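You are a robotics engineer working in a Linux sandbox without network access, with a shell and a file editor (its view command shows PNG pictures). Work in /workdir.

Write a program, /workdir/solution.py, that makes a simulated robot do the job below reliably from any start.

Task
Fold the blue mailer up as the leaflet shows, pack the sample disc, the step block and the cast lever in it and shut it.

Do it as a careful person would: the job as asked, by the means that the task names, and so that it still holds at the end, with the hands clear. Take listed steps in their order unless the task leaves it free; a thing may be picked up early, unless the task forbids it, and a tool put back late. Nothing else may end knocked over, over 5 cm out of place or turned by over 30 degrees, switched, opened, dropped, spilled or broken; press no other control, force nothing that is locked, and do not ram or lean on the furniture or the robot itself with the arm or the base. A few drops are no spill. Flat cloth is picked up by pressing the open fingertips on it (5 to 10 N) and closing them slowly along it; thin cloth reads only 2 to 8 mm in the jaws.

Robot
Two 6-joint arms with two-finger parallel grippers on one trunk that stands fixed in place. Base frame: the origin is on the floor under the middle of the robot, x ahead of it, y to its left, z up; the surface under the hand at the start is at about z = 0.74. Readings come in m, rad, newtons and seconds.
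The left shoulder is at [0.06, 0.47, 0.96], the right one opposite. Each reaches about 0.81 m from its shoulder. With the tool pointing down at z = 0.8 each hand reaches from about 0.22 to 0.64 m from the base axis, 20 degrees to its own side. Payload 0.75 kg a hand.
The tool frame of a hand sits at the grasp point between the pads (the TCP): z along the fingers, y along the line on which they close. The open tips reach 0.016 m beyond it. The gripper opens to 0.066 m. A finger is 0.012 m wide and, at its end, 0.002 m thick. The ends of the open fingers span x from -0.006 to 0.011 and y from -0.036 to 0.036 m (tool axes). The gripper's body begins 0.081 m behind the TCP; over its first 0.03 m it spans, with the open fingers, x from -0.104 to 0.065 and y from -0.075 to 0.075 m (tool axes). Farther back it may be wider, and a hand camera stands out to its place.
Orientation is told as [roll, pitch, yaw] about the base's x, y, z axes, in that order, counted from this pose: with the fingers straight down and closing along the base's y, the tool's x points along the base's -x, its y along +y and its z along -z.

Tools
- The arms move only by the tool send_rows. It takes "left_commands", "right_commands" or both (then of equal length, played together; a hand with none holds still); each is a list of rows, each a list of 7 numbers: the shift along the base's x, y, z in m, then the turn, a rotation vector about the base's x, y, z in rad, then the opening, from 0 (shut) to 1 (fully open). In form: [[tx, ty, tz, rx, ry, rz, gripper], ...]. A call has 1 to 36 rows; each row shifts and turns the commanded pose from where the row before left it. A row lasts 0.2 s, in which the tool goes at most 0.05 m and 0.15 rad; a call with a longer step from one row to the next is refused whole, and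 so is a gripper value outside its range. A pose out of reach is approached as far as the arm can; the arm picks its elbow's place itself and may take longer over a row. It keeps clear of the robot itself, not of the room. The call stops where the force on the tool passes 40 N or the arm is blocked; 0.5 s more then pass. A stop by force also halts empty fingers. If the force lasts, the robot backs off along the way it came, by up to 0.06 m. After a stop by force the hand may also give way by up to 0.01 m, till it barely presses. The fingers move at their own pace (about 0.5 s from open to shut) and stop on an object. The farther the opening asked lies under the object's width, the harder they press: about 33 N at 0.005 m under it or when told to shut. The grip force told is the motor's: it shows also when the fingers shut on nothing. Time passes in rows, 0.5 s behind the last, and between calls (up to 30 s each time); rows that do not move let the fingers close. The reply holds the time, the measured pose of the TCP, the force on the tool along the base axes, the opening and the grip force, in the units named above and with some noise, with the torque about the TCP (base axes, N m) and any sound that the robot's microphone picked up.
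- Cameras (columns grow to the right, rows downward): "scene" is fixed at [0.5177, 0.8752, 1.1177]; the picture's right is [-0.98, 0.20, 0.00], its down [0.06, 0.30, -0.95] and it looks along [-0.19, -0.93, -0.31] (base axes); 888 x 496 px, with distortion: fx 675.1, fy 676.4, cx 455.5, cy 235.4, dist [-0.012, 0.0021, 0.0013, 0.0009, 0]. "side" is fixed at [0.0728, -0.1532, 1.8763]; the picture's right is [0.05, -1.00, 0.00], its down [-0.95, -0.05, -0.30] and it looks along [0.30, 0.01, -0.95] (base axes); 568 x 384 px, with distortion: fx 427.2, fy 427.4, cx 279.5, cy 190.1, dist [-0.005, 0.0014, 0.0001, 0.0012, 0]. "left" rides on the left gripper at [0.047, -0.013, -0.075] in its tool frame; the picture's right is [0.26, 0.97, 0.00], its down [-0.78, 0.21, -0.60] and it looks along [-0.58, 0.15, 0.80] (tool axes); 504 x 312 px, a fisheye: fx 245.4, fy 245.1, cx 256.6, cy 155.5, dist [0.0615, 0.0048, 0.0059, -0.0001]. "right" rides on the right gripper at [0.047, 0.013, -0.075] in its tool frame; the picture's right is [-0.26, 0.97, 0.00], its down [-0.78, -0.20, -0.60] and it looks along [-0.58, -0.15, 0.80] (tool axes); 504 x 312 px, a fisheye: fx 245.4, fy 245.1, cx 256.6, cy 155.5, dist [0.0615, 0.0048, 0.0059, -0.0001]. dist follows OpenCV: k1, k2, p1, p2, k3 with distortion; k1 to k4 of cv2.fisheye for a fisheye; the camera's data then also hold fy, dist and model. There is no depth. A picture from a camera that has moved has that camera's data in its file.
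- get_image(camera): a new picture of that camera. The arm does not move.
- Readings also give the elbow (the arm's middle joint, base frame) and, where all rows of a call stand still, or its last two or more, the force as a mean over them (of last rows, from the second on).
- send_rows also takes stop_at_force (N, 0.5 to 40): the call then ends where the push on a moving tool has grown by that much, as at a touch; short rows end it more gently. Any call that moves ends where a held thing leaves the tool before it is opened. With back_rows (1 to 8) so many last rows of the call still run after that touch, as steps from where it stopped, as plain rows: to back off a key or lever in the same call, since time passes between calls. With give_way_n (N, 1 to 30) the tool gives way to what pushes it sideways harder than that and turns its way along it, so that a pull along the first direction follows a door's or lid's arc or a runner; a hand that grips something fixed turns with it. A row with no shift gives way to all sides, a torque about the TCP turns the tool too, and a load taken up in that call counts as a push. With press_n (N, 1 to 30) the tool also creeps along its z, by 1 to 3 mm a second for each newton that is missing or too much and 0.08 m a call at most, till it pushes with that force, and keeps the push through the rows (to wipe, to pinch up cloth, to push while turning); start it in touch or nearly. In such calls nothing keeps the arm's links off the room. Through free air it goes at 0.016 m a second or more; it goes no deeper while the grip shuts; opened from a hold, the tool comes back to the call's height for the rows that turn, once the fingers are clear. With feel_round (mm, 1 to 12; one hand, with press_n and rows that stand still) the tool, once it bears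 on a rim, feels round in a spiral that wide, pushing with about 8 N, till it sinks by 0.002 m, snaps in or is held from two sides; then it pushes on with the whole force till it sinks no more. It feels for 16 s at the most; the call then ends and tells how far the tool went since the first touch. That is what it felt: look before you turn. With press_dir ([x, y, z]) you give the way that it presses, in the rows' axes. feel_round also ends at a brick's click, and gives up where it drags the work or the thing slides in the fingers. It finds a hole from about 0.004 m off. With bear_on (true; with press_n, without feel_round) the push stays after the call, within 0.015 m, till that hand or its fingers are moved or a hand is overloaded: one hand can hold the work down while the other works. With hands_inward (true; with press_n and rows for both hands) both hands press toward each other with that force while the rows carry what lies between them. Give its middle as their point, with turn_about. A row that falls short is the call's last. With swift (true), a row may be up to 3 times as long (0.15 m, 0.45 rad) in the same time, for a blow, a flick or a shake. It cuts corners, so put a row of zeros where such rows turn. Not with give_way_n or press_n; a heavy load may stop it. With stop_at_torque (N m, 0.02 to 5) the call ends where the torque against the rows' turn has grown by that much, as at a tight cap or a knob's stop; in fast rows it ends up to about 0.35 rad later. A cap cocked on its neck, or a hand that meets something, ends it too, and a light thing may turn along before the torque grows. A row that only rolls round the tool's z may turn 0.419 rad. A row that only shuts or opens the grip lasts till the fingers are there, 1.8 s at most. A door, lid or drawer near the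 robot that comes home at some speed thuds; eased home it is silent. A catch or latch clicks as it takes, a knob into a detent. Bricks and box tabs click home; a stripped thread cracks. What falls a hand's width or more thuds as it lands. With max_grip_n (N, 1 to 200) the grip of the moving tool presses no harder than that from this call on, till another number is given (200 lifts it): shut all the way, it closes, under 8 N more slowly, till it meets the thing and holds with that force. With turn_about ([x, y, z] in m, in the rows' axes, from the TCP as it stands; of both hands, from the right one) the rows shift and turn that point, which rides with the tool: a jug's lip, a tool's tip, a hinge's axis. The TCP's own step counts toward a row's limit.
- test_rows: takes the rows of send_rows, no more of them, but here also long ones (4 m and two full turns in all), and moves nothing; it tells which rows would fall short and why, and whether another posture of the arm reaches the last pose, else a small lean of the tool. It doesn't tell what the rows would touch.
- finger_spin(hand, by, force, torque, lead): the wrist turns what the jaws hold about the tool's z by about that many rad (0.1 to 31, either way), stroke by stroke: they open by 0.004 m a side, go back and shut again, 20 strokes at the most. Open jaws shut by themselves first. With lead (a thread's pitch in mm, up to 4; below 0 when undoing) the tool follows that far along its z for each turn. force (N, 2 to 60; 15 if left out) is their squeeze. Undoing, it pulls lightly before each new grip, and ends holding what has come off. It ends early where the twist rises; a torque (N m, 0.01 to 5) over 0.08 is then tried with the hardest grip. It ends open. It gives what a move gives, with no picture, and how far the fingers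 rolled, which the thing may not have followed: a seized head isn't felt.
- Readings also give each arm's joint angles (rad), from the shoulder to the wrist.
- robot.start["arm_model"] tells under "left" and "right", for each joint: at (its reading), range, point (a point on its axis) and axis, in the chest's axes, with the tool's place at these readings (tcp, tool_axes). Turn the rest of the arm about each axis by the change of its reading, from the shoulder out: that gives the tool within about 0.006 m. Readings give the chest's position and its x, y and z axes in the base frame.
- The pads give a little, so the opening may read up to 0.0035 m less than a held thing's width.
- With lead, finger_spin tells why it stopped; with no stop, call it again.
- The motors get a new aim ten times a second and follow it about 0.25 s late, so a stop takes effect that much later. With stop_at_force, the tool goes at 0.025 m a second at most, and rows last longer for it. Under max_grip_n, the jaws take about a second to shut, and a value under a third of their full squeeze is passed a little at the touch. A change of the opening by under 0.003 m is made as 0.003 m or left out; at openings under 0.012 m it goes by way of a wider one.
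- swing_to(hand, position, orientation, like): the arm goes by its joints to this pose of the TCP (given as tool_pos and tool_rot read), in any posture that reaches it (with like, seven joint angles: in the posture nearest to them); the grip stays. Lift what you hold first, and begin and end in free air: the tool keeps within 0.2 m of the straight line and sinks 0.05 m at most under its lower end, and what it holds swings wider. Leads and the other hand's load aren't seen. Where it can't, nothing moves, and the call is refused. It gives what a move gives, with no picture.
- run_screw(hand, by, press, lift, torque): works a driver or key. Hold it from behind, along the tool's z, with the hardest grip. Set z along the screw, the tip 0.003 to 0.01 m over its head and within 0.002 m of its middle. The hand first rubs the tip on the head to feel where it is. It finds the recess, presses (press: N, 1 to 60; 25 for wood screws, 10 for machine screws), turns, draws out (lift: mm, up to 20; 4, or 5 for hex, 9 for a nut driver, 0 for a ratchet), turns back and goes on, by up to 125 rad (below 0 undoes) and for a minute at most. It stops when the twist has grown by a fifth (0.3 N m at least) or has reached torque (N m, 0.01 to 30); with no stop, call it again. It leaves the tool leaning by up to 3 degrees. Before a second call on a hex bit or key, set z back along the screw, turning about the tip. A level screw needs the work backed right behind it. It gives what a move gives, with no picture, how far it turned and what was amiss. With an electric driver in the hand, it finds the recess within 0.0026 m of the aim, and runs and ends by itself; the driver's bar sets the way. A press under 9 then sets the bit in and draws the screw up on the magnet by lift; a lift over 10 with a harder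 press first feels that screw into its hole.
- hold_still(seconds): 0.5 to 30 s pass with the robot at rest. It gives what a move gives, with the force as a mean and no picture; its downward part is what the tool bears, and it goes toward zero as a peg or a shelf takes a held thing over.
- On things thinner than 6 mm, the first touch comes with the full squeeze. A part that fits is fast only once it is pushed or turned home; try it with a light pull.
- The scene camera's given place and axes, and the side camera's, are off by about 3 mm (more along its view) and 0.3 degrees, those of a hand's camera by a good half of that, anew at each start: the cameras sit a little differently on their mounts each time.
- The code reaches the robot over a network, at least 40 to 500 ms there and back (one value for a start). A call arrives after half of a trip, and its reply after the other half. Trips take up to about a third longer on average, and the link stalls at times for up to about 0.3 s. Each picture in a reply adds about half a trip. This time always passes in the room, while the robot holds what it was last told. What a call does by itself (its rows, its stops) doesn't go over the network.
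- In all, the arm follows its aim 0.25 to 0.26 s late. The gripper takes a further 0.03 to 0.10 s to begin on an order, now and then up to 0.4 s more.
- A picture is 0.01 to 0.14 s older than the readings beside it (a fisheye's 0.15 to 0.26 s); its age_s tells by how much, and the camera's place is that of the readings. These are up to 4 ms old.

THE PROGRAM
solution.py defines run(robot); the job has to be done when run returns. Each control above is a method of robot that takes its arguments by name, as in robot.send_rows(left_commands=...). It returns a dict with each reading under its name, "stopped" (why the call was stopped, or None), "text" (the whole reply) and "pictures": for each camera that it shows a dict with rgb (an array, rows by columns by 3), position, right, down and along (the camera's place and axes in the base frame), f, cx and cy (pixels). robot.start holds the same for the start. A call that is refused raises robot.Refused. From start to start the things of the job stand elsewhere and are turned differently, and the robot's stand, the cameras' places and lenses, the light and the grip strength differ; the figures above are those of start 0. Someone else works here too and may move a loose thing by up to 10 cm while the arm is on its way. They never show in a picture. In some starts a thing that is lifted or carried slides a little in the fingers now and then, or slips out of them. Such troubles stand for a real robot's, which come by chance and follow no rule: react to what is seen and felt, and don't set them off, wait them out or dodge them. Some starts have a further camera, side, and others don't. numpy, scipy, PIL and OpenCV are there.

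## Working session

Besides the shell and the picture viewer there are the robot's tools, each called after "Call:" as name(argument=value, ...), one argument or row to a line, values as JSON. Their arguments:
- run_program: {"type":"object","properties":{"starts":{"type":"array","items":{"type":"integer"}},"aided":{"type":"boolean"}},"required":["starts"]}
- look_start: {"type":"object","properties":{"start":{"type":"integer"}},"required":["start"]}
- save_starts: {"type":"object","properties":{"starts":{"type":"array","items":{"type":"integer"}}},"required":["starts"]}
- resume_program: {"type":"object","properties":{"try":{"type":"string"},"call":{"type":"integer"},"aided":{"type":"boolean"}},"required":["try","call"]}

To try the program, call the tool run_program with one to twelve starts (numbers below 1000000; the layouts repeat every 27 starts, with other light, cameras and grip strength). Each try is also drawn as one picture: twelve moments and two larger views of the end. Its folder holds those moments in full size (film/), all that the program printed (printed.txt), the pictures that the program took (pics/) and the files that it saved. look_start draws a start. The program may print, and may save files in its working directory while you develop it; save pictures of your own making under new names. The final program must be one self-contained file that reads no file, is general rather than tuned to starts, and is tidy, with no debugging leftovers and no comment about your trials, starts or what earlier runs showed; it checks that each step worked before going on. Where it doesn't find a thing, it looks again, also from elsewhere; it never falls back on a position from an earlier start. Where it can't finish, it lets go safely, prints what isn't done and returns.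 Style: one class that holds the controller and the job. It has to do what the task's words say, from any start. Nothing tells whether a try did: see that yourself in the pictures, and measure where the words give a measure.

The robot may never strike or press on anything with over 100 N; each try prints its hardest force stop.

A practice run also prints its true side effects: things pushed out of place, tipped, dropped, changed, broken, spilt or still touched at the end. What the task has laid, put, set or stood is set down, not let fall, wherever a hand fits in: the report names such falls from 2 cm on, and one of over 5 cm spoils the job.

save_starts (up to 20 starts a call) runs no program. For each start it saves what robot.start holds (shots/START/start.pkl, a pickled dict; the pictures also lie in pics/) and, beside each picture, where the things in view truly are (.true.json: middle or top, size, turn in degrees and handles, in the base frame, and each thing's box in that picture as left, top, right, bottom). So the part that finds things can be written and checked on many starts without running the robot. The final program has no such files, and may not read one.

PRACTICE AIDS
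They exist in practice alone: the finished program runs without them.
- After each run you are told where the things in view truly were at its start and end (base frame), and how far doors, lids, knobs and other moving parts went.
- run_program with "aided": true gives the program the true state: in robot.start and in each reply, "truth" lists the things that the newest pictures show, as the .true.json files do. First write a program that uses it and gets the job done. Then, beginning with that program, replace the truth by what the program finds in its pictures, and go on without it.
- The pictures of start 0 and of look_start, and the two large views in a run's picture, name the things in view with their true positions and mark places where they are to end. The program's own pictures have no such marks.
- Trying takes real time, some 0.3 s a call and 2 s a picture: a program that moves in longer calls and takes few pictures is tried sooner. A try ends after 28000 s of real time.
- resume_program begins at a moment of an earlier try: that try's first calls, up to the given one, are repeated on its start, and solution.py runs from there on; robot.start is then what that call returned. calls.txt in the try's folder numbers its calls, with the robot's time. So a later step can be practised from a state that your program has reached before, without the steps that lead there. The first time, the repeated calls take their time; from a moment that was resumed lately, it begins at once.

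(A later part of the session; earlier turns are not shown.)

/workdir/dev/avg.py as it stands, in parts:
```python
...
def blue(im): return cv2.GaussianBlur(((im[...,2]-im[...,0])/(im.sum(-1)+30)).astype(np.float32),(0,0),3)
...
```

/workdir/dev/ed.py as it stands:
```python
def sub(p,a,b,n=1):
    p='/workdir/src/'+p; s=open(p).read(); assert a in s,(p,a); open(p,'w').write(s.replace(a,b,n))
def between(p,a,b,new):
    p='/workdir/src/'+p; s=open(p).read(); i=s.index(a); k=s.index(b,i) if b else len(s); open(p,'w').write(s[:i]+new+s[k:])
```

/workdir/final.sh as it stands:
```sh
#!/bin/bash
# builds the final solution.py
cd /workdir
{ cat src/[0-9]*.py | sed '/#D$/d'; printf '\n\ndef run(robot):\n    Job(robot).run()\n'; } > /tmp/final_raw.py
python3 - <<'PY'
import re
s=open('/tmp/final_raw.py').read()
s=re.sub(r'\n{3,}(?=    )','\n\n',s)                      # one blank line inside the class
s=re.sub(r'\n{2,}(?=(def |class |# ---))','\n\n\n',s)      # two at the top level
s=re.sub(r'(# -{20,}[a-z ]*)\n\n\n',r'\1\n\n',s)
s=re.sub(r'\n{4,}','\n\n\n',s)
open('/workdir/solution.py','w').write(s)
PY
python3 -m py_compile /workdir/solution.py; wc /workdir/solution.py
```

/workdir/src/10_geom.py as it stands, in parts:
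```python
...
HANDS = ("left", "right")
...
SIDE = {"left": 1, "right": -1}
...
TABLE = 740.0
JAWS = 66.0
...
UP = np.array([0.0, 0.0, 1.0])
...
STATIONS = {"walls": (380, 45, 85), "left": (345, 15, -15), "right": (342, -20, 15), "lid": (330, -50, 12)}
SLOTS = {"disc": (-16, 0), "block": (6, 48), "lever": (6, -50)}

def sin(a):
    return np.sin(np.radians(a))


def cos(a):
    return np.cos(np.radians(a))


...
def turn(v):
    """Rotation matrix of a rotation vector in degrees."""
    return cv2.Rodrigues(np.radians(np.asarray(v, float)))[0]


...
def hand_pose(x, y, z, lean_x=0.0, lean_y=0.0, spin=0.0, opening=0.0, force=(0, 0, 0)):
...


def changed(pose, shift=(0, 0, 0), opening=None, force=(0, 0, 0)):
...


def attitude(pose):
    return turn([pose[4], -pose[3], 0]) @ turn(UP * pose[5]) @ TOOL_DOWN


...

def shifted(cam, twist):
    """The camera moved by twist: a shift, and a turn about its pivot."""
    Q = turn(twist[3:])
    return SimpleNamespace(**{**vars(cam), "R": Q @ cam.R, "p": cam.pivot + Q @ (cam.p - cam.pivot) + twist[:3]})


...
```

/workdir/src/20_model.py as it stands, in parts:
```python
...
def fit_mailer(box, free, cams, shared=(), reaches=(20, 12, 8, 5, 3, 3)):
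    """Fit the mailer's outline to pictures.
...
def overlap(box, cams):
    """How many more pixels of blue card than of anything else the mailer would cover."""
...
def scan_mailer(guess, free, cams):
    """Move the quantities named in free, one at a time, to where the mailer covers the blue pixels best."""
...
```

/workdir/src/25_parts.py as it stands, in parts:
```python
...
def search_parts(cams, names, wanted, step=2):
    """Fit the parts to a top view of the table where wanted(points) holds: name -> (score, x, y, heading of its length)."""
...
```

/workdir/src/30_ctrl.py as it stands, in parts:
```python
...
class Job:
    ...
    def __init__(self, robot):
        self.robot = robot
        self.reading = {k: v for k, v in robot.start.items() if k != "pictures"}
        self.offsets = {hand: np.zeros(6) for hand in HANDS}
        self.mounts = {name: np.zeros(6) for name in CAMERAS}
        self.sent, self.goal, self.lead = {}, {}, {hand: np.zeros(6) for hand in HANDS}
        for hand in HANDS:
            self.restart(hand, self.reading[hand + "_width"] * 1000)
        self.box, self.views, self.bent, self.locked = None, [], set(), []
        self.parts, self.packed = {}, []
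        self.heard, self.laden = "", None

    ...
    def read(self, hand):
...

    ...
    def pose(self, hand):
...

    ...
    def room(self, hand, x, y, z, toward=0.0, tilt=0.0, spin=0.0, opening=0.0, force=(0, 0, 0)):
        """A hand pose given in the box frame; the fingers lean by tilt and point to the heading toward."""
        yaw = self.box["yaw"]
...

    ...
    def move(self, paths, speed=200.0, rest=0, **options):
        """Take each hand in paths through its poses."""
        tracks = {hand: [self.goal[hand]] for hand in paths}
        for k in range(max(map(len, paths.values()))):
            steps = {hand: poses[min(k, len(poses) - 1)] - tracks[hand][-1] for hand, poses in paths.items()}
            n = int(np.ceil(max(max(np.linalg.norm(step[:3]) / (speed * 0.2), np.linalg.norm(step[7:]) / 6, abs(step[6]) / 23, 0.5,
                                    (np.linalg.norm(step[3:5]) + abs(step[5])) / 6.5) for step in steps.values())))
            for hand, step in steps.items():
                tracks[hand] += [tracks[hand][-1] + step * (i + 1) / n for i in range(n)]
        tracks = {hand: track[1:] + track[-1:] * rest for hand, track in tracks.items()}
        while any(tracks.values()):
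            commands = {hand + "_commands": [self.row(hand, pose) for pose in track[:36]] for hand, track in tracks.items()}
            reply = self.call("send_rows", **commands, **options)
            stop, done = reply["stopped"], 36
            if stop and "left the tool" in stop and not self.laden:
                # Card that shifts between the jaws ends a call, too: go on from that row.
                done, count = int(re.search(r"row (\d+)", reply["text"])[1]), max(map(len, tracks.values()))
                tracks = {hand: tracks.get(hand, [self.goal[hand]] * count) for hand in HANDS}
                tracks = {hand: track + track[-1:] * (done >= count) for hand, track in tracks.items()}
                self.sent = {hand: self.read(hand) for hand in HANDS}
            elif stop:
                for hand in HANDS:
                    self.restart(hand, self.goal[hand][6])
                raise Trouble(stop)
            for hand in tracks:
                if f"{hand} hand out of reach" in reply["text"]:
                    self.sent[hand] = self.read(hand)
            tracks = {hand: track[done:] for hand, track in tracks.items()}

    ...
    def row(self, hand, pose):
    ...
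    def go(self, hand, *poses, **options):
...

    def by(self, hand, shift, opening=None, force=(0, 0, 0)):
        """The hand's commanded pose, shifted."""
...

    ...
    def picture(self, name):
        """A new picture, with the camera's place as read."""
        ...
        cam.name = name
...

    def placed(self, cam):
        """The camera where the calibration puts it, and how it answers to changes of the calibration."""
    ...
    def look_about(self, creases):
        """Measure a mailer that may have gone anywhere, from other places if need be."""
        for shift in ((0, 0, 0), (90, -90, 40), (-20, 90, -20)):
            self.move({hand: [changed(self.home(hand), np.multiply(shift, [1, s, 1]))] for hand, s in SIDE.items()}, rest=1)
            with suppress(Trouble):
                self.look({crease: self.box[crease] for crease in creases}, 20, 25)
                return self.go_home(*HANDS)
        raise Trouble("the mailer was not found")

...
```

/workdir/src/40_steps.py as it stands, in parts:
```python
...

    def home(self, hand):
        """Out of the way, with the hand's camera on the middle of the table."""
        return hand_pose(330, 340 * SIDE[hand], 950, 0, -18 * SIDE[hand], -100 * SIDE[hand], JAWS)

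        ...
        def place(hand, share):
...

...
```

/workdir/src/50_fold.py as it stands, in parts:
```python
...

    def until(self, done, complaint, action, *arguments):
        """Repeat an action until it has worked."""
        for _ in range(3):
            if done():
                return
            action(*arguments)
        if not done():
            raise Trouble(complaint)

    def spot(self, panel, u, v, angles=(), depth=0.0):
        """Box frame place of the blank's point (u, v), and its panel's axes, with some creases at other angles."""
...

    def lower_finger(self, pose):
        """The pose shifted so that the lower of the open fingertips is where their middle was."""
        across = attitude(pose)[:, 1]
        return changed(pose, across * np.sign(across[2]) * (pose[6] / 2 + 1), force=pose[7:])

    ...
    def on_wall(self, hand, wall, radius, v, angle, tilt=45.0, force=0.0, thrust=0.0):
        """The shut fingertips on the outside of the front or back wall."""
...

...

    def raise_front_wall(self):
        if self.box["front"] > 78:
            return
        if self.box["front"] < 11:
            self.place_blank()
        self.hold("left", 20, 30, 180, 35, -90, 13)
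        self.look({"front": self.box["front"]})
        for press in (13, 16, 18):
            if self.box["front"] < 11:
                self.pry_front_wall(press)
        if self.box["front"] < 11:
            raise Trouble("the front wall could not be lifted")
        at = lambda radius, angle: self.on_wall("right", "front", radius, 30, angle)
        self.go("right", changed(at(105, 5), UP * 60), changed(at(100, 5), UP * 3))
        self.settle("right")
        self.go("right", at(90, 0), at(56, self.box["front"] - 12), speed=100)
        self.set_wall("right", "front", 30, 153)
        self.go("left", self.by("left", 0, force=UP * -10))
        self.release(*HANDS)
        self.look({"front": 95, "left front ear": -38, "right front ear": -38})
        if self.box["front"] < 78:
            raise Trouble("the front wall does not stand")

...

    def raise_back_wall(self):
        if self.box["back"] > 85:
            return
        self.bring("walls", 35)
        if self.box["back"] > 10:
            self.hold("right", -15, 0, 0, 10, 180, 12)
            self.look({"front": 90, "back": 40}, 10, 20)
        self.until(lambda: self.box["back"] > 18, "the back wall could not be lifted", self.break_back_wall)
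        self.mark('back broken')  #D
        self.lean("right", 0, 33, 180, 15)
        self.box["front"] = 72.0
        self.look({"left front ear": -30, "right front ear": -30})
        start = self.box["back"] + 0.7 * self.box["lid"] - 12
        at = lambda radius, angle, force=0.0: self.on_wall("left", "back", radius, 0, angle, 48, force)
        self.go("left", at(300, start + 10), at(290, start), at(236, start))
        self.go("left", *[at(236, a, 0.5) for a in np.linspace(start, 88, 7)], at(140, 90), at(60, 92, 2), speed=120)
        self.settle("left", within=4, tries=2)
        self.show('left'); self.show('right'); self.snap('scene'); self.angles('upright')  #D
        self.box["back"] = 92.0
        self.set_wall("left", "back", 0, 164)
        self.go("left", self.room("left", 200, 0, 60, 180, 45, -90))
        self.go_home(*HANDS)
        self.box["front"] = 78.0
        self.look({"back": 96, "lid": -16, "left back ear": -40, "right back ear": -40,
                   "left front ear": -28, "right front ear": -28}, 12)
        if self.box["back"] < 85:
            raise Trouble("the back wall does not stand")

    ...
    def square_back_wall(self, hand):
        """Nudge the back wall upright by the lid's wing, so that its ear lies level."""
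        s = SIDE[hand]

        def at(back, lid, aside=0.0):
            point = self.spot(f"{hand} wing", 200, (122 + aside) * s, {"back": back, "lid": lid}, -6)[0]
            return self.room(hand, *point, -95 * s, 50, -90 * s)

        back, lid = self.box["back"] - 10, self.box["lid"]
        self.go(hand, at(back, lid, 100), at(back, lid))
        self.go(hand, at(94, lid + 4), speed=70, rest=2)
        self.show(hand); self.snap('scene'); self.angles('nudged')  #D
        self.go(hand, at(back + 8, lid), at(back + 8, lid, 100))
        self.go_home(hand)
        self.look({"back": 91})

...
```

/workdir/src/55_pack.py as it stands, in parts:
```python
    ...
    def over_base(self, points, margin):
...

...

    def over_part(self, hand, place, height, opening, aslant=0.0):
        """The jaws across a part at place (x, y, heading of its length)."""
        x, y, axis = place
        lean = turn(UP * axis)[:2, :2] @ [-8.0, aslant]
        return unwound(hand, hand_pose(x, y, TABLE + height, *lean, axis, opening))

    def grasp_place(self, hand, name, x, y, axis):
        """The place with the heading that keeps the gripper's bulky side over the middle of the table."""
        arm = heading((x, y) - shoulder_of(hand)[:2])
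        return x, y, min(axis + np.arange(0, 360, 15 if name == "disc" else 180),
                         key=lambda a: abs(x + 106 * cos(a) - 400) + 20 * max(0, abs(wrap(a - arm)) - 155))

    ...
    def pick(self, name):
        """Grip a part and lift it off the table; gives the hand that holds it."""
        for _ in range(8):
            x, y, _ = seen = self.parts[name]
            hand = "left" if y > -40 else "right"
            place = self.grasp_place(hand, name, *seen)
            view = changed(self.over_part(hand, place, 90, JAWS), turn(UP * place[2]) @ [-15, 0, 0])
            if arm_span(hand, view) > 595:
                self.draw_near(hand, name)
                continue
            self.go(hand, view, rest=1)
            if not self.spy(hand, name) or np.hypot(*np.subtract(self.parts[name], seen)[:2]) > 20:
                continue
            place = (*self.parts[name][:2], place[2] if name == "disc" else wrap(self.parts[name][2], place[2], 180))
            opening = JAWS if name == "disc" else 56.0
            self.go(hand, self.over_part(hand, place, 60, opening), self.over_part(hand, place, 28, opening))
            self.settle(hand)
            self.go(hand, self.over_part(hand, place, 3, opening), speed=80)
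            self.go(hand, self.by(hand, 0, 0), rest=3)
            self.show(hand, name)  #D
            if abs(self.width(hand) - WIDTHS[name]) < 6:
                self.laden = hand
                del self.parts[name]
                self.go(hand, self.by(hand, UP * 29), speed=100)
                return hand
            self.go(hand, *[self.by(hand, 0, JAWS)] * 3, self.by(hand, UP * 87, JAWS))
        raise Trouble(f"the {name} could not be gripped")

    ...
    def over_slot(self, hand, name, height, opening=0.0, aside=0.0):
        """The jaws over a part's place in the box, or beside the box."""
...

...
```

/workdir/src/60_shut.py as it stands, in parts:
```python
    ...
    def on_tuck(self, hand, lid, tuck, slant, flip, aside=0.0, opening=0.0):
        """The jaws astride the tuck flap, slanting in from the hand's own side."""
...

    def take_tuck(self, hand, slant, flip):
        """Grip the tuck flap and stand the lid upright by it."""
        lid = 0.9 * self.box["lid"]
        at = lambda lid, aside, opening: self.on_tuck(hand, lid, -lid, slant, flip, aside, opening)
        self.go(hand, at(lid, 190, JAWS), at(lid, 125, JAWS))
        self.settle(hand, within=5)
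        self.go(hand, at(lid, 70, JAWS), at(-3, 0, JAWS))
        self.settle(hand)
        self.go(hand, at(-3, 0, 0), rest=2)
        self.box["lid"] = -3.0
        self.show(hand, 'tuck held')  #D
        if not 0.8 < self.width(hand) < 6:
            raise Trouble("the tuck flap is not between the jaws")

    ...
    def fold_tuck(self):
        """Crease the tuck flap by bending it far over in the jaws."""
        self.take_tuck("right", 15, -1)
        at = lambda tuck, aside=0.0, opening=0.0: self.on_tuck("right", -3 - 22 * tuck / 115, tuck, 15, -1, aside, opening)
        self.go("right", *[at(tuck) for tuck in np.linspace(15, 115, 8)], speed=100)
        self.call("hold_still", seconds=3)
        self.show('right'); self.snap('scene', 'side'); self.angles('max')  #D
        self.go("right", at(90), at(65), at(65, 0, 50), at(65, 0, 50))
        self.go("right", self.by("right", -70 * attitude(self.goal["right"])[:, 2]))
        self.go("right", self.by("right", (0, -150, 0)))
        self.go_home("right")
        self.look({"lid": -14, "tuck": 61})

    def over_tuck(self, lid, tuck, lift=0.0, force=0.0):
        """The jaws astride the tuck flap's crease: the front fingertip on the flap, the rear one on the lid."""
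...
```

```bash
cd /workdir; cat > /tmp/b.py <<'EOF'
exec(open('/workdir/dev/ed.py').read())
sub('40_steps.py','    def home(self, hand):','    @staticmethod\n    def home(hand):')
sub('50_fold.py','    def until(self, done,','    @staticmethod\n    def until(done,')
sub('50_fold.py','    def lower_finger(self, pose):','    @staticmethod\n    def lower_finger(pose):')
sub('55_pack.py','    def over_part(self, hand,','    @staticmethod\n    def over_part(hand,')
sub('55_pack.py','    def grasp_place(self, hand,','    @staticmethod\n    def grasp_place(hand,')
sub('55_pack.py','''            x, y, _ = seen = self.parts[name]
            hand = "left" if y > -40 else "right"''','''            seen = self.parts[name]
            hand = "left" if seen[1] > -40 else "right"''')
sub('30_ctrl.py','self.heard, self.laden = "", None','self.heard, self.laden, self.grip = "", None, None')
EOF
python3 /tmp/b.py; ./final.sh; cp solution.py /tmp/before.py; awk 'length>120 && !/#D$/ {print FILENAME":"FNR": "$0}' src/[0-9]*.py
```

```text
 1523  9631 79131 /workdir/solution.py
src/10_geom.py:143:     votes = cv2.resize(np.where(blue > 0.5, 1, dark - 1.0).astype(np.float32), None, fx=0.5, fy=0.5, interpolation=cv2.INTER_AREA)
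src/10_geom.py:144:     return SimpleNamespace(p=np.array(data["position"]) * 1000, R=u @ v, light=light, tint=tint, warmth=warmth, blue=blue,
src/20_model.py:87:     keep = (pixels > 3).all(1) & (pixels < np.array(cam.light.shape[::-1]) - 4).all(1) & ((points - cam.p) @ cam.R[:, 2] > 10)
src/20_model.py:109:         return (np.clip((beside - blue[:, 2:-2].min(1)) / 0.3, 0, 1) * (beside > 0.5) * (edges.points[:, 2] > TABLE + 8)).sum()
src/20_model.py:204:         return overlap(box, cams) - 20 * sum(np.log1p(((box[key] - guess[key]) / spread) ** 2) for key, spread in free.items())
src/25_parts.py:23:     """Fit the parts to a top view of the table where wanted(points) holds: name -> (score, x, y, heading of its length)."""
src/25_parts.py:36:             inside = cv2.fillConvexPoly(np.zeros((2 * size + 1,) * 2, np.float32), np.round(corners * 16).astype(np.int32), 1, shift=4)
src/30_ctrl.py:64:             n = int(np.ceil(max(max(np.linalg.norm(step[:3]) / (speed * 0.2), np.linalg.norm(step[7:]) / 6, abs(step[6]) / 23, 0.5,
src/30_ctrl.py:70:             commands = {hand + "_commands": [self.row(hand, pose) for pose in track[:36]] for hand, track in tracks.items()}
src/30_ctrl.py:179:         fit = fit_mailer(self.box, {"x": 20, "y": 20, "yaw": 3}, [self.placed(cam) for cam in pictures], spread, reaches)
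src/30_ctrl.py:191:         fixed = [f"{hand} {part}" for hand in self.locked for part in ("outer", "top", "inner", "front ear", "back ear")]
src/30_ctrl.py:203:             fits.append(fit_mailer(scan_mailer(guess, free if fits else loose, self.views), free, self.views, reaches=(12, 8, 5, 3)))
src/30_ctrl.py:215:             self.move({hand: [changed(self.home(hand), np.multiply(shift, [1, s, 1]))] for hand, s in SIDE.items()}, rest=1)
src/40_steps.py:16:         """Set down what is carried, open the jaws a little, back the hands out along their fingers and take them home."""
src/40_steps.py:61:             return hand_pose(*place(hand, share), TABLE + height, -6, -18 * SIDE[hand], -15 * SIDE[hand], 0, (*friction, -press))
src/50_fold.py:43:         self.move({hand: [self.by(hand, UP * 8), self.by(hand, UP * max(20, TABLE + 130 - self.goal[hand][2]))] for hand in hands})
src/50_fold.py:113:         at = lambda angle, tilt, force: self.on_wall(hand, wall, 62 if wall == "back" else 57, v, angle, tilt, force, 0.35 * force)
src/50_fold.py:119:             self.go(holder, self.by(holder, out * 8), self.by(holder, out * 90), self.room(holder, -190, 0, 100, 0, 33, 180), speed=100)
src/50_fold.py:170:         self.go("right", self.by("right", 0, force=UP * -7), self.by("right", way * 8 / (way @ inward), force=7 * (way - UP)), speed=25)
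src/50_fold.py:175:         arc = [changed(pose, slip, force=pose[7:]) for pose in (at(share, -1, 10) for share in np.linspace(0, 1, 12) ** 1.3)]
src/50_fold.py:185:         """Tip the mailer by its front wall, get under a wing and swing the lid up once, which breaks the back wall's crease."""
src/50_fold.py:258:         self.go(hand, *[at(angle, 2) for angle in np.linspace(start + 10, 152 if end == "back" else 148, 12)], speed=100)
src/50_fold.py:289:             point, R = self.spot(f"{hand} inner", -8, (222 + out) * s, {outer: angle, f"{hand} top": 0, f"{hand} inner": 0}, -3)
src/50_fold.py:332:         self.go(hand, *[at(90, a, np.interp(a, (90, 160), (42, 66))) for a in range(55 if curled else 10, 161, 15)], speed=60)
src/50_fold.py:356:         self.box.update({f"{hand} outer": 90, f"{hand} top": 82, f"{hand} inner": 98, f"{hand} front ear": 90, f"{hand} back ear": 90})
src/50_fold.py:372:             self.until(lambda: self.box[f"{hand} {end} ear"] > 65, f"the {hand} {end} ear is not in", self.fold_ear, hand, end)
src/55_pack.py:13:             return ~(self.over_base(points, 10) & bool(self.locked)) & (points[..., 0] > 180) & (np.abs(points[..., 1]) < 570)
src/55_pack.py:17:                 self.move({hand: [hand_pose(300, 330 * s, 1000, lean, 0, spin * s, JAWS)] for hand, s in SIDE.items()}, rest=1)
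src/55_pack.py:138:                 self.over_part(hand, (min(x, 330), clear, self.box["yaw"] + 180), 32, 0), self.over_slot(hand, name, 32, 0, 1), speed=150)
src/55_pack.py:140:         self.go(hand, self.over_slot(hand, name, 96, 0, 0.85), self.over_slot(hand, name, 96), self.over_slot(hand, name, 20), speed=150)
src/55_pack.py:147:         found = search_parts([self.placed(self.picture(hand))], self.packed + [name], lambda points: self.over_base(points, -12))
src/60_shut.py:70:         at = lambda tuck, aside=0.0, opening=0.0: self.on_tuck("right", -3 - 22 * tuck / 115, tuck, 15, -1, aside, opening)
src/60_shut.py:120:         self.go("right", changed(above, turn(UP * self.box["yaw"]) @ [0, -170, 0]), above, self.over_tuck(lid, tuck, 18))
src/60_shut.py:165:         """For each stage: its name, the creases that it may leave at any angle, its method and that method's arguments."""
src/60_shut.py:171:                 *[(f"folding the {hand} side", [f"{hand} {part}" for part in ("outer", "top", "inner")], self.fold_side, hand)
src/60_shut.py:174:                 *[(f"folding the {hand} wing", [f"{hand} wing", "lid"], self.fold_wing, hand) for hand in ("right", "left")],
```

```bash
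cd /workdir; cat > /tmp/b.py <<'EOF'
exec(open('/workdir/dev/ed.py').read())
G,M,P,C,S,F,K,H='10_geom.py','20_model.py','25_parts.py','30_ctrl.py','40_steps.py','50_fold.py','55_pack.py','60_shut.py'
between(G,'    votes = cv2.resize(np.where','def shifted','''    votes = np.where(blue > 0.5, 1, dark - 1.0).astype(np.float32)
    return SimpleNamespace(p=np.array(data["position"]) * 1000, R=u @ v, fisheye=data.get("model") == "fisheye",
                           f=np.array([data["f"], data.get("fy", data["f"])]), c=np.array([data["cx"], data["cy"]]),
                           k=np.array(data.get("dist", [0.0] * 5), float),
                           light=light, tint=tint, warmth=warmth, blue=blue, dark=dark.astype(np.float32),
                           votes=cv2.resize(votes, None, fx=0.5, fy=0.5, interpolation=cv2.INTER_AREA))


''')
sub(M,''' - 4).all(1) & ((points - cam.p) @ cam.R[:, 2] > 10)''',''' - 4).all(1)
    keep &= (points - cam.p) @ cam.R[:, 2] > 10''')
sub(M,'''        return (np.clip((beside - blue[:, 2:-2].min(1)) / 0.3, 0, 1) * (beside > 0.5) * (edges.points[:, 2] > TABLE + 8)).sum()''',
'''        paler = np.clip((beside - blue[:, 2:-2].min(1)) / 0.3, 0, 1)
        return (paler * (beside > 0.5) * (edges.points[:, 2] > TABLE + 8)).sum()''')
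sub(M,'''        return overlap(box, cams) - 20 * sum(np.log1p(((box[key] - guess[key]) / spread) ** 2) for key, spread in free.items())''',
'''        surprise = sum(np.log1p(((box[key] - guess[key]) / spread) ** 2) for key, spread in free.items())
        return overlap(box, cams) - 20 * surprise''')
sub(P,'''"""Fit the parts to a top view of the table where wanted(points) holds: name -> (score, x, y, heading of its length)."""''',
'''"""Fit the parts to a top view of the table where wanted(points) holds: name -> (score, x, y, heading)."""''')
sub(P,'''            inside = cv2.fillConvexPoly(np.zeros((2 * size + 1,) * 2, np.float32), np.round(corners * 16).astype(np.int32), 1, shift=4)''',
'''            inside = np.zeros((2 * size + 1,) * 2, np.float32)
            cv2.fillConvexPoly(inside, np.round(corners * 16).astype(np.int32), 1, shift=4)''')
between(C,'            n = int(np.ceil(max(max(np.linalg.norm(step[:3])','            for hand, step in steps.items():','''            n = max(rows_for(step, speed) for step in steps.values())
''')
sub(G,'''def attitude(pose):''','''def rows_for(step, speed):
    """How many rows a change of a hand pose takes."""
    shift, lean, force = (np.linalg.norm(part) for part in (step[:3], step[3:5], step[7:]))
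    return int(np.ceil(max(shift / (speed * 0.2), (lean + abs(step[5])) / 6.5, abs(step[6]) / 23, force / 6, 1)))


def attitude(pose):''')
sub(C,'''            commands = {hand + "_commands": [self.row(hand, pose) for pose in track[:36]] for hand, track in tracks.items()}''',
'''            commands = {hand + "_commands": [self.row(hand, pose) for pose in tracks[hand][:36]] for hand in tracks}''')
sub(C,'''        fit = fit_mailer(self.box, {"x": 20, "y": 20, "yaw": 3}, [self.placed(cam) for cam in pictures], spread, reaches)''',
'''        cams = [self.placed(cam) for cam in pictures]
        fit = fit_mailer(self.box, {"x": 20, "y": 20, "yaw": 3}, cams, spread, reaches)''')
sub(C,'''        fixed = [f"{hand} {part}" for hand in self.locked for part in ("outer", "top", "inner", "front ear", "back ear")]''',
'''        fixed = [f"{hand} {part}" for hand in self.locked for part in LOCKED_SIDE]''')
sub(G,'''SLOTS = {''','''LOCKED_SIDE = {"outer": 90, "top": 82, "inner": 98, "front ear": 90, "back ear": 90}
SLOTS = {''')
sub(F,'''        self.box.update({f"{hand} outer": 90, f"{hand} top": 82, f"{hand} inner": 98, f"{hand} front ear": 90, f"{hand} back ear": 90})
        self.box.update(front=90.0, back=90.0)''','''        self.box.update({f"{hand} {part}": angle for part, angle in LOCKED_SIDE.items()}, front=90.0, back=90.0)''')
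sub(C,'''            fits.append(fit_mailer(scan_mailer(guess, free if fits else loose, self.views), free, self.views, reaches=(12, 8, 5, 3)))''',
'''            rough = scan_mailer(guess, free if fits else loose, self.views)
            fits.append(fit_mailer(rough, free, self.views, reaches=(12, 8, 5, 3)))''')
sub(C,'''            self.move({hand: [changed(self.home(hand), np.multiply(shift, [1, s, 1]))] for hand, s in SIDE.items()}, rest=1)''',
'''            self.move({hand: [changed(self.home(hand), (x, y * s, z))] for hand, s in SIDE.items()}, rest=1)''')
sub(C,'for shift in ((0, 0, 0), (90, -90, 40)','for x, y, z in ((0, 0, 0), (90, -90, 40)')
sub(S,'''"""Set down what is carried, open the jaws a little, back the hands out along their fingers and take them home."""''',
'''"""Set down what is carried, open the jaws a little, back the hands out and take them home."""''')
sub(S,'''            return hand_pose(*place(hand, share), TABLE + height, -6, -18 * SIDE[hand], -15 * SIDE[hand], 0, (*friction, -press))''',
'''            s = SIDE[hand]
            return hand_pose(*place(hand, share), TABLE + height, -6, -18 * s, -15 * s, 0, (*friction, -press))''')
sub(F,'''        self.move({hand: [self.by(hand, UP * 8), self.by(hand, UP * max(20, TABLE + 130 - self.goal[hand][2]))] for hand in hands})''',
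'''        self.move({hand: [self.by(hand, UP * rise) for rise in (8, max(20, TABLE + 130 - self.goal[hand][2]))]
                   for hand in hands})''')
sub(F,'''        at = lambda angle, tilt, force: self.on_wall(hand, wall, 62 if wall == "back" else 57, v, angle, tilt, force, 0.35 * force)
''','''        def at(angle, tilt, force):
            return self.on_wall(hand, wall, 62 if wall == "back" else 57, v, angle, tilt, force, 0.35 * force)

''')
sub(F,'''self.by(holder, out * 90), self.room(holder, -190''','''self.by(holder, out * 90),
                    self.room(holder, -190''')
sub(F,'''self.by("right", 0, force=UP * -7), self.by("right", way * 8''','''self.by("right", 0, force=UP * -7),
                self.by("right", way * 8''')
sub(F,'''        arc = [changed(pose, slip, force=pose[7:]) for pose in (at(share, -1, 10) for share in np.linspace(0, 1, 12) ** 1.3)]''',
'''        arc = [at(share, -1, 10) for share in np.linspace(0, 1, 12) ** 1.3]
        arc = [changed(pose, slip, force=pose[7:]) for pose in arc]''')
sub(F,'''"""Tip the mailer by its front wall, get under a wing and swing the lid up once, which breaks the back wall's crease."""''',
'''"""Tip the mailer by its front wall, get under a wing and swing the lid up, to crease the back wall."""''')
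sub(F,'''*[at(angle, 2) for angle in np.linspace(start + 10, 152 if''','''*[at(a, 2) for a in np.linspace(start + 10, 152 if''')
sub(F,'''            point, R = self.spot(f"{hand} inner", -8, (222 + out) * s, {outer: angle, f"{hand} top": 0, f"{hand} inner": 0}, -3)''',
'''            angles = {outer: angle, f"{hand} top": 0, f"{hand} inner": 0}
            point, R = self.spot(f"{hand} inner", -8, (222 + out) * s, angles, -3)''')
sub(F,'''        self.go(hand, *[at(90, a, np.interp(a, (90, 160), (42, 66))) for a in range(55 if curled else 10, 161, 15)], speed=60)''',
'''        rolls = range(55 if curled else 10, 161, 15)
        self.go(hand, *[at(90, roll, np.interp(roll, (90, 160), (42, 66))) for roll in rolls], speed=60)''')
sub(F,'''            self.until(lambda: self.box[f"{hand} {end} ear"] > 65, f"the {hand} {end} ear is not in", self.fold_ear, hand, end)''',
'''            ear = f"{hand} {end} ear"
            self.until(lambda: self.box[ear] > 65, f"the {ear} is not in", self.fold_ear, hand, end)''')
sub(K,'''            return ~(self.over_base(points, 10) & bool(self.locked)) & (points[..., 0] > 180) & (np.abs(points[..., 1]) < 570)''',
'''            boxed = self.over_base(points, 10) & bool(self.locked)
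            return ~boxed & (points[..., 0] > 180) & (np.abs(points[..., 1]) < 570)''')
sub(K,'''                self.move({hand: [hand_pose(300, 330 * s, 1000, lean, 0, spin * s, JAWS)] for hand, s in SIDE.items()}, rest=1)''',
'''                poses = {hand: [hand_pose(300, 330 * s, 1000, lean, 0, spin * s, JAWS)] for hand, s in SIDE.items()}
                self.move(poses, rest=1)''')
sub(K,'''self.box["yaw"] + 180), 32, 0), self.over_slot(hand, name, 32, 0, 1), speed=150)''','''self.box["yaw"] + 180), 32, 0),
                self.over_slot(hand, name, 32, 0, 1), speed=150)''')
sub(K,'''self.over_slot(hand, name, 96), self.over_slot(hand, name, 20), speed=150)''','''self.over_slot(hand, name, 96),
                self.over_slot(hand, name, 20), speed=150)''')
sub(K,'''        found = search_parts([self.placed(self.picture(hand))], self.packed + [name], lambda points: self.over_base(points, -12))''',
'''        cam = self.placed(self.picture(hand))
        found = search_parts([cam], self.packed + [name], lambda points: self.over_base(points, -12))''')
sub(H,'''        self.take_tuck("right", 15, -1)
        at = lambda tuck, aside=0.0, opening=0.0: self.on_tuck("right", -3 - 22 * tuck / 115, tuck, 15, -1, aside, opening)
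''','''        def at(tuck, aside=0.0, opening=0.0):
            return self.on_tuck("right", -3 - 22 * tuck / 115, tuck, 15, -1, aside, opening)

        self.take_tuck("right", 15, -1)
''')
sub(H,'''        self.go("right", changed(above, turn(UP * self.box["yaw"]) @ [0, -170, 0]), above, self.over_tuck(lid, tuck, 18))''',
'''        aside = changed(above, turn(UP * self.box["yaw"]) @ [0, -170, 0])
        self.go("right", aside, above, self.over_tuck(lid, tuck, 18))''')
sub(H,'''"""For each stage: its name, the creases that it may leave at any angle, its method and that method's arguments."""''',
'''"""For each stage: its name, the creases that it may leave at any angle, its method and its arguments."""''')
sub(H,'''                *[(f"folding the {hand} side", [f"{hand} {part}" for part in ("outer", "top", "inner")], self.fold_side, hand)
                  for hand in HANDS],''','''                *[(f"folding the {hand} side", [f"{hand} outer", f"{hand} top", f"{hand} inner"], self.fold_side, hand)
                  for hand in HANDS],''')
sub(H,'''self.fold_wing, hand) for hand in ("right", "left")],''','''self.fold_wing, hand)
                  for hand in ("right", "left")],''')
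EOF
python3 /tmp/b.py; ./final.sh; python3 /tmp/c.py; awk 'length>120 && !/#D$/ {print FILENAME":"FNR": "$0}' src/[0-9]*.py; grep -n "= lambda" solution.py; diff /tmp/before.py solution.py | wc -l
```

```text
 1554  9686 79598 /workdir/solution.py
undefined set()
undefined attrs set()
long lines []
['                print(f"{name}: {trouble}")', '            print("Not done: " + ", ".join(stage[0] for stage in stages))']
949:        at = lambda radius, angle: self.on_wall("right", "front", radius, 30, angle)
1025:        at = lambda radius, angle, force=0.0: self.on_wall("left", "back", radius, 0, angle, 48, force)
1235:        at = lambda x, y, height, opening=0.0, force=0.0: hand_pose(
1372:        at = lambda lid, aside, opening: self.on_tuck(hand, lid, -lid, slant, flip, aside, opening)
187
```

```bash
cd /workdir; cat > /tmp/b.py <<'EOF'
exec(open('/workdir/dev/ed.py').read())
G,M,P,C,S,F,K,H='10_geom.py','20_model.py','25_parts.py','30_ctrl.py','40_steps.py','50_fold.py','55_pack.py','60_shut.py'
sub(F,'''        at = lambda radius, angle: self.on_wall("right", "front", radius, 30, angle)
''','')
sub(F,'''    def raise_front_wall(self):
''','''    def raise_front_wall(self):
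        """Pry the front wall off the table, get under it and fold it over, while the left hand presses the base."""
        def at(radius, angle):
            return self.on_wall("right", "front", radius, 30, angle)

''')
sub(F,'''        at = lambda radius, angle, force=0.0: self.on_wall("left", "back", radius, 0, angle, 48, force)
''','')
sub(F,'''    def raise_back_wall(self):
''','''    def raise_back_wall(self):
        """Push the lid up from below and fold the back wall over, while the right hand presses the base."""
        def at(radius, angle, force=0.0):
            return self.on_wall("left", "back", radius, 0, angle, 48, force)

''')
sub(K,'''        at = lambda x, y, height, opening=0.0, force=0.0: hand_pose(
            x, y, TABLE + height, 38 * cos(arm), 38 * sin(arm), arm, opening, UP * -force)
''','''
        def at(x, y, height, opening=0.0, force=0.0):
            return hand_pose(x, y, TABLE + height, 38 * cos(arm), 38 * sin(arm), arm, opening, UP * -force)

''')
sub(H,'''        lid = 0.9 * self.box["lid"]
        at = lambda lid, aside, opening: self.on_tuck(hand, lid, -lid, slant, flip, aside, opening)
''','''        def at(lid, aside, opening):
            return self.on_tuck(hand, lid, -lid, slant, flip, aside, opening)

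        lid = 0.9 * self.box["lid"]
''')
EOF
python3 /tmp/b.py; ./final.sh; python3 /tmp/c.py; diff /tmp/before.py solution.py | grep '^[<>]' | cut -c1-170 | head -150
```

```text
 1564  9721 79876 /workdir/solution.py
undefined set()
undefined attrs set()
long lines []
['                print(f"{name}: {trouble}")', '            print("Not done: " + ", ".join(stage[0] for stage in stages))']
> LOCKED_SIDE = {"outer": 90, "top": 82, "inner": 98, "front ear": 90, "back ear": 90}
> def rows_for(step, speed):
>     """How many rows a change of a hand pose takes."""
>     shift, lean, force = (np.linalg.norm(part) for part in (step[:3], step[3:5], step[7:]))
>     return int(np.ceil(max(shift / (speed * 0.2), (lean + abs(step[5])) / 6.5, abs(step[6]) / 23, force / 6, 1)))
> 
> 
<     votes = cv2.resize(np.where(blue > 0.5, 1, dark - 1.0).astype(np.float32), None, fx=0.5, fy=0.5, interpolation=cv2.INTER_AREA)
<     return SimpleNamespace(p=np.array(data["position"]) * 1000, R=u @ v, light=light, tint=tint, warmth=warmth, blue=blue,
<                            votes=votes, dark=dark.astype(np.float32), fisheye=data.get("model") == "fisheye",
<                            f=np.array([data["f"], data.get("fy", data["f"])]),
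<                            c=np.array([data["cx"], data["cy"]]), k=np.array(data.get("dist", [0.0] * 5), float))
>     votes = np.where(blue > 0.5, 1, dark - 1.0).astype(np.float32)
>     return SimpleNamespace(p=np.array(data["position"]) * 1000, R=u @ v, fisheye=data.get("model") == "fisheye",
>                            f=np.array([data["f"], data.get("fy", data["f"])]), c=np.array([data["cx"], data["cy"]]),
>                            k=np.array(data.get("dist", [0.0] * 5), float),
>                            light=light, tint=tint, warmth=warmth, blue=blue, dark=dark.astype(np.float32),
>                            votes=cv2.resize(votes, None, fx=0.5, fy=0.5, interpolation=cv2.INTER_AREA))
<     keep = (pixels > 3).all(1) & (pixels < np.array(cam.light.shape[::-1]) - 4).all(1) & ((points - cam.p) @ cam.R[:, 2] > 10)
>     keep = (pixels > 3).all(1) & (pixels < np.array(cam.light.shape[::-1]) - 4).all(1)
>     keep &= (points - cam.p) @ cam.R[:, 2] > 10
<         return (np.clip((beside - blue[:, 2:-2].min(1)) / 0.3, 0, 1) * (beside > 0.5) * (edges.points[:, 2] > TABLE + 8)).sum()
>         paler = np.clip((beside - blue[:, 2:-2].min(1)) / 0.3, 0, 1)
>         return (paler * (beside > 0.5) * (edges.points[:, 2] > TABLE + 8)).sum()
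<         return overlap(box, cams) - 20 * sum(np.log1p(((box[key] - guess[key]) / spread) ** 2) for key, spread in free.items())
>         surprise = sum(np.log1p(((box[key] - guess[key]) / spread) ** 2) for key, spread in free.items())
>         return overlap(box, cams) - 20 * surprise
<     """Fit the parts to a top view of the table where wanted(points) holds: name -> (score, x, y, heading of its length)."""
>     """Fit the parts to a top view of the table where wanted(points) holds: name -> (score, x, y, heading)."""
<             inside = cv2.fillConvexPoly(np.zeros((2 * size + 1,) * 2, np.float32), np.round(corners * 16).astype(np.int32), 1, shift=4)
>             inside = np.zeros((2 * size + 1,) * 2, np.float32)
>             cv2.fillConvexPoly(inside, np.round(corners * 16).astype(np.int32), 1, shift=4)
<             n = int(np.ceil(max(max(np.linalg.norm(step[:3]) / (speed * 0.2), np.linalg.norm(step[7:]) / 6, abs(step[6]) / 23, 0.5,
<                                     (np.linalg.norm(step[3:5]) + abs(step[5])) / 6.5) for step in steps.values())))
>             n = max(rows_for(step, speed) for step in steps.values())
<             commands = {hand + "_commands": [self.row(hand, pose) for pose in track[:36]] for hand, track in tracks.items()}
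>             commands = {hand + "_commands": [self.row(hand, pose) for pose in tracks[hand][:36]] for hand in tracks}
<         fit = fit_mailer(self.box, {"x": 20, "y": 20, "yaw": 3}, [self.placed(cam) for cam in pictures], spread, reaches)
>         cams = [self.placed(cam) for cam in pictures]
>         fit = fit_mailer(self.box, {"x": 20, "y": 20, "yaw": 3}, cams, spread, reaches)
<         fixed = [f"{hand} {part}" for hand in self.locked for part in ("outer", "top", "inner", "front ear", "back ear")]
>         fixed = [f"{hand} {part}" for hand in self.locked for part in LOCKED_SIDE]
<             fits.append(fit_mailer(scan_mailer(guess, free if fits else loose, self.views), free, self.views, reaches=(12, 8, 5, 3)))
>             rough = scan_mailer(guess, free if fits else loose, self.views)
>             fits.append(fit_mailer(rough, free, self.views, reaches=(12, 8, 5, 3)))
<         for shift in ((0, 0, 0), (90, -90, 40), (-20, 90, -20)):
<             self.move({hand: [changed(self.home(hand), np.multiply(shift, [1, s, 1]))] for hand, s in SIDE.items()}, rest=1)
>         for x, y, z in ((0, 0, 0), (90, -90, 40), (-20, 90, -20)):
>             self.move({hand: [changed(self.home(hand), (x, y * s, z))] for hand, s in SIDE.items()}, rest=1)
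<         """Set down what is carried, open the jaws a little, back the hands out along their fingers and take them home."""
>         """Set down what is carried, open the jaws a little, back the hands out and take them home."""
<             return hand_pose(*place(hand, share), TABLE + height, -6, -18 * SIDE[hand], -15 * SIDE[hand], 0, (*friction, -press))
>             s = SIDE[hand]
>             return hand_pose(*place(hand, share), TABLE + height, -6, -18 * s, -15 * s, 0, (*friction, -press))
<         self.move({hand: [self.by(hand, UP * 8), self.by(hand, UP * max(20, TABLE + 130 - self.goal[hand][2]))] for hand in hands})
>         self.move({hand: [self.by(hand, UP * rise) for rise in (8, max(20, TABLE + 130 - self.goal[hand][2]))]
>                    for hand in hands})
<         at = lambda angle, tilt, force: self.on_wall(hand, wall, 62 if wall == "back" else 57, v, angle, tilt, force, 0.35 * force)
>         def at(angle, tilt, force):
>             return self.on_wall(hand, wall, 62 if wall == "back" else 57, v, angle, tilt, force, 0.35 * force)
> 
<             self.go(holder, self.by(holder, out * 8), self.by(holder, out * 90), self.room(holder, -190, 0, 100, 0, 33, 180), speed=100)
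>             self.go(holder, self.by(holder, out * 8), self.by(holder, out * 90),
>                     self.room(holder, -190, 0, 100, 0, 33, 180), speed=100)
>         """Pry the front wall off the table, get under it and fold it over, while the left hand presses the base."""
>         def at(radius, angle):
>             return self.on_wall("right", "front", radius, 30, angle)
> 
<         at = lambda radius, angle: self.on_wall("right", "front", radius, 30, angle)
<         self.go("right", self.by("right", 0, force=UP * -7), self.by("right", way * 8 / (way @ inward), force=7 * (way - UP)), speed=25)
>         self.go("right", self.by("right", 0, force=UP * -7),
>                 self.by("right", way * 8 / (way @ inward), force=7 * (way - UP)), speed=25)
<         arc = [changed(pose, slip, force=pose[7:]) for pose in (at(share, -1, 10) for share in np.linspace(0, 1, 12) ** 1.3)]
>         arc = [at(share, -1, 10) for share in np.linspace(0, 1, 12) ** 1.3]
>         arc = [changed(pose, slip, force=pose[7:]) for pose in arc]
<         """Tip the mailer by its front wall, get under a wing and swing the lid up once, which breaks the back wall's crease."""
>         """Tip the mailer by its front wall, get under a wing and swing the lid up, to crease the back wall."""
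>         """Push the lid up from below and fold the back wall over, while the right hand presses the base."""
>         def at(radius, angle, force=0.0):
>             return self.on_wall("left", "back", radius, 0, angle, 48, force)
> 
<         at = lambda radius, angle, force=0.0: self.on_wall("left", "back", radius, 0, angle, 48, force)
<         self.go(hand, *[at(angle, 2) for angle in np.linspace(start + 10, 152 if end == "back" else 148, 12)], speed=100)
>         self.go(hand, *[at(a, 2) for a in np.linspace(start + 10, 152 if end == "back" else 148, 12)], speed=100)
<             point, R = self.spot(f"{hand} inner", -8, (222 + out) * s, {outer: angle, f"{hand} top": 0, f"{hand} inner": 0}, -3)
>             angles = {outer: angle, f"{hand} top": 0, f"{hand} inner": 0}
>             point, R = self.spot(f"{hand} inner", -8, (222 + out) * s, angles, -3)
<         self.go(hand, *[at(90, a, np.interp(a, (90, 160), (42, 66))) for a in range(55 if curled else 10, 161, 15)], speed=60)
>         rolls = range(55 if curled else 10, 161, 15)
>         self.go(hand, *[at(90, roll, np.interp(roll, (90, 160), (42, 66))) for roll in rolls], speed=60)
<         self.box.update({f"{hand} outer": 90, f"{hand} top": 82, f"{hand} inner": 98, f"{hand} front ear": 90, f"{hand} back ear": 90})
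<         self.box.update(front=90.0, back=90.0)
>         self.box.update({f"{hand} {part}": angle for part, angle in LOCKED_SIDE.items()}, front=90.0, back=90.0)
<             self.until(lambda: self.box[f"{hand} {end} ear"] > 65, f"the {hand} {end} ear is not in", self.fold_ear, hand, end)
>             ear = f"{hand} {end} ear"
>             self.until(lambda: self.box[ear] > 65, f"the {ear} is not in", self.fold_ear, hand, end)
<             return ~(self.over_base(points, 10) & bool(self.locked)) & (points[..., 0] > 180) & (np.abs(points[..., 1]) < 570)
>             boxed = self.over_base(points, 10) & bool(self.locked)
>             return ~boxed & (points[..., 0] > 180) & (np.abs(points[..., 1]) < 570)
<                 self.move({hand: [hand_pose(300, 330 * s, 1000, lean, 0, spin * s, JAWS)] for hand, s in SIDE.items()}, rest=1)
>                 poses = {hand: [hand_pose(300, 330 * s, 1000, lean, 0, spin * s, JAWS)] for hand, s in SIDE.items()}
>                 self.move(poses, rest=1)
<         at = lambda x, y, height, opening=0.0, force=0.0: hand_pose(
<             x, y, TABLE + height, 38 * cos(arm), 38 * sin(arm), arm, opening, UP * -force)
> 
>         def at(x, y, height, opening=0.0, force=0.0):
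>             return hand_pose(x, y, TABLE + height, 38 * cos(arm), 38 * sin(arm), arm, opening, UP * -force)
> 
<                 self.over_part(hand, (min(x, 330), clear, self.box["yaw"] + 180), 32, 0), self.over_slot(hand, name, 32, 0, 1), speed=150)
>                 self.over_part(hand, (min(x, 330), clear, self.box["yaw"] + 180), 32, 0),
>                 self.over_slot(hand, name, 32, 0, 1), speed=150)
<         self.go(hand, self.over_slot(hand, name, 96, 0, 0.85), self.over_slot(hand, name, 96), self.over_slot(hand, name, 20), speed=150)
>         self.go(hand, self.over_slot(hand, name, 96, 0, 0.85), self.over_slot(hand, name, 96),
>                 self.over_slot(hand, name, 20), speed=150)
<         found = search_parts([self.placed(self.picture(hand))], self.packed + [name], lambda points: self.over_base(points, -12))
>         cam = self.placed(self.picture(hand))
>         found = search_parts([cam], self.packed + [name], lambda points: self.over_base(points, -12))
>         def at(lid, aside, opening):
>             return self.on_tuck(hand, lid, -lid, slant, flip, aside, opening)
> 
<         at = lambda lid, aside, opening: self.on_tuck(hand, lid, -lid, slant, flip, aside, opening)
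>         def at(tuck, aside=0.0, opening=0.0):
>             return self.on_tuck("right", -3 - 22 * tuck / 115, tuck, 15, -1, aside, opening)
> 
<         at = lambda tuck, aside=0.0, opening=0.0: self.on_tuck("right", -3 - 22 * tuck / 115, tuck, 15, -1, aside, opening)
<         self.go("right", changed(above, turn(UP * self.box["yaw"]) @ [0, -170, 0]), above, self.over_tuck(lid, tuck, 18))
>         aside = changed(above, turn(UP * self.box["yaw"]) @ [0, -170, 0])
>         self.go("right", aside, above, self.over_tuck(lid, tuck, 18))
<         """For each stage: its name, the creases that it may leave at any angle, its method and that method's arguments."""
>         """For each stage: its name, the creases that it may leave at any angle, its method and its arguments."""
<                 *[(f"folding the {hand} side", [f"{hand} {part}" for part in ("outer", "top", "inner")], self.fold_side, hand)
>                 *[(f"folding the {hand} side", [f"{hand} outer", f"{hand} top", f"{hand} inner"], self.fold_side, hand)
<                 *[(f"folding the {hand} wing", [f"{hand} wing", "lid"], self.fold_wing, hand) for hand in ("right", "left")],
>                 *[(f"folding the {hand} wing", [f"{hand} wing", "lid"], self.fold_wing, hand)
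>                   for hand in ("right", "left")],
```

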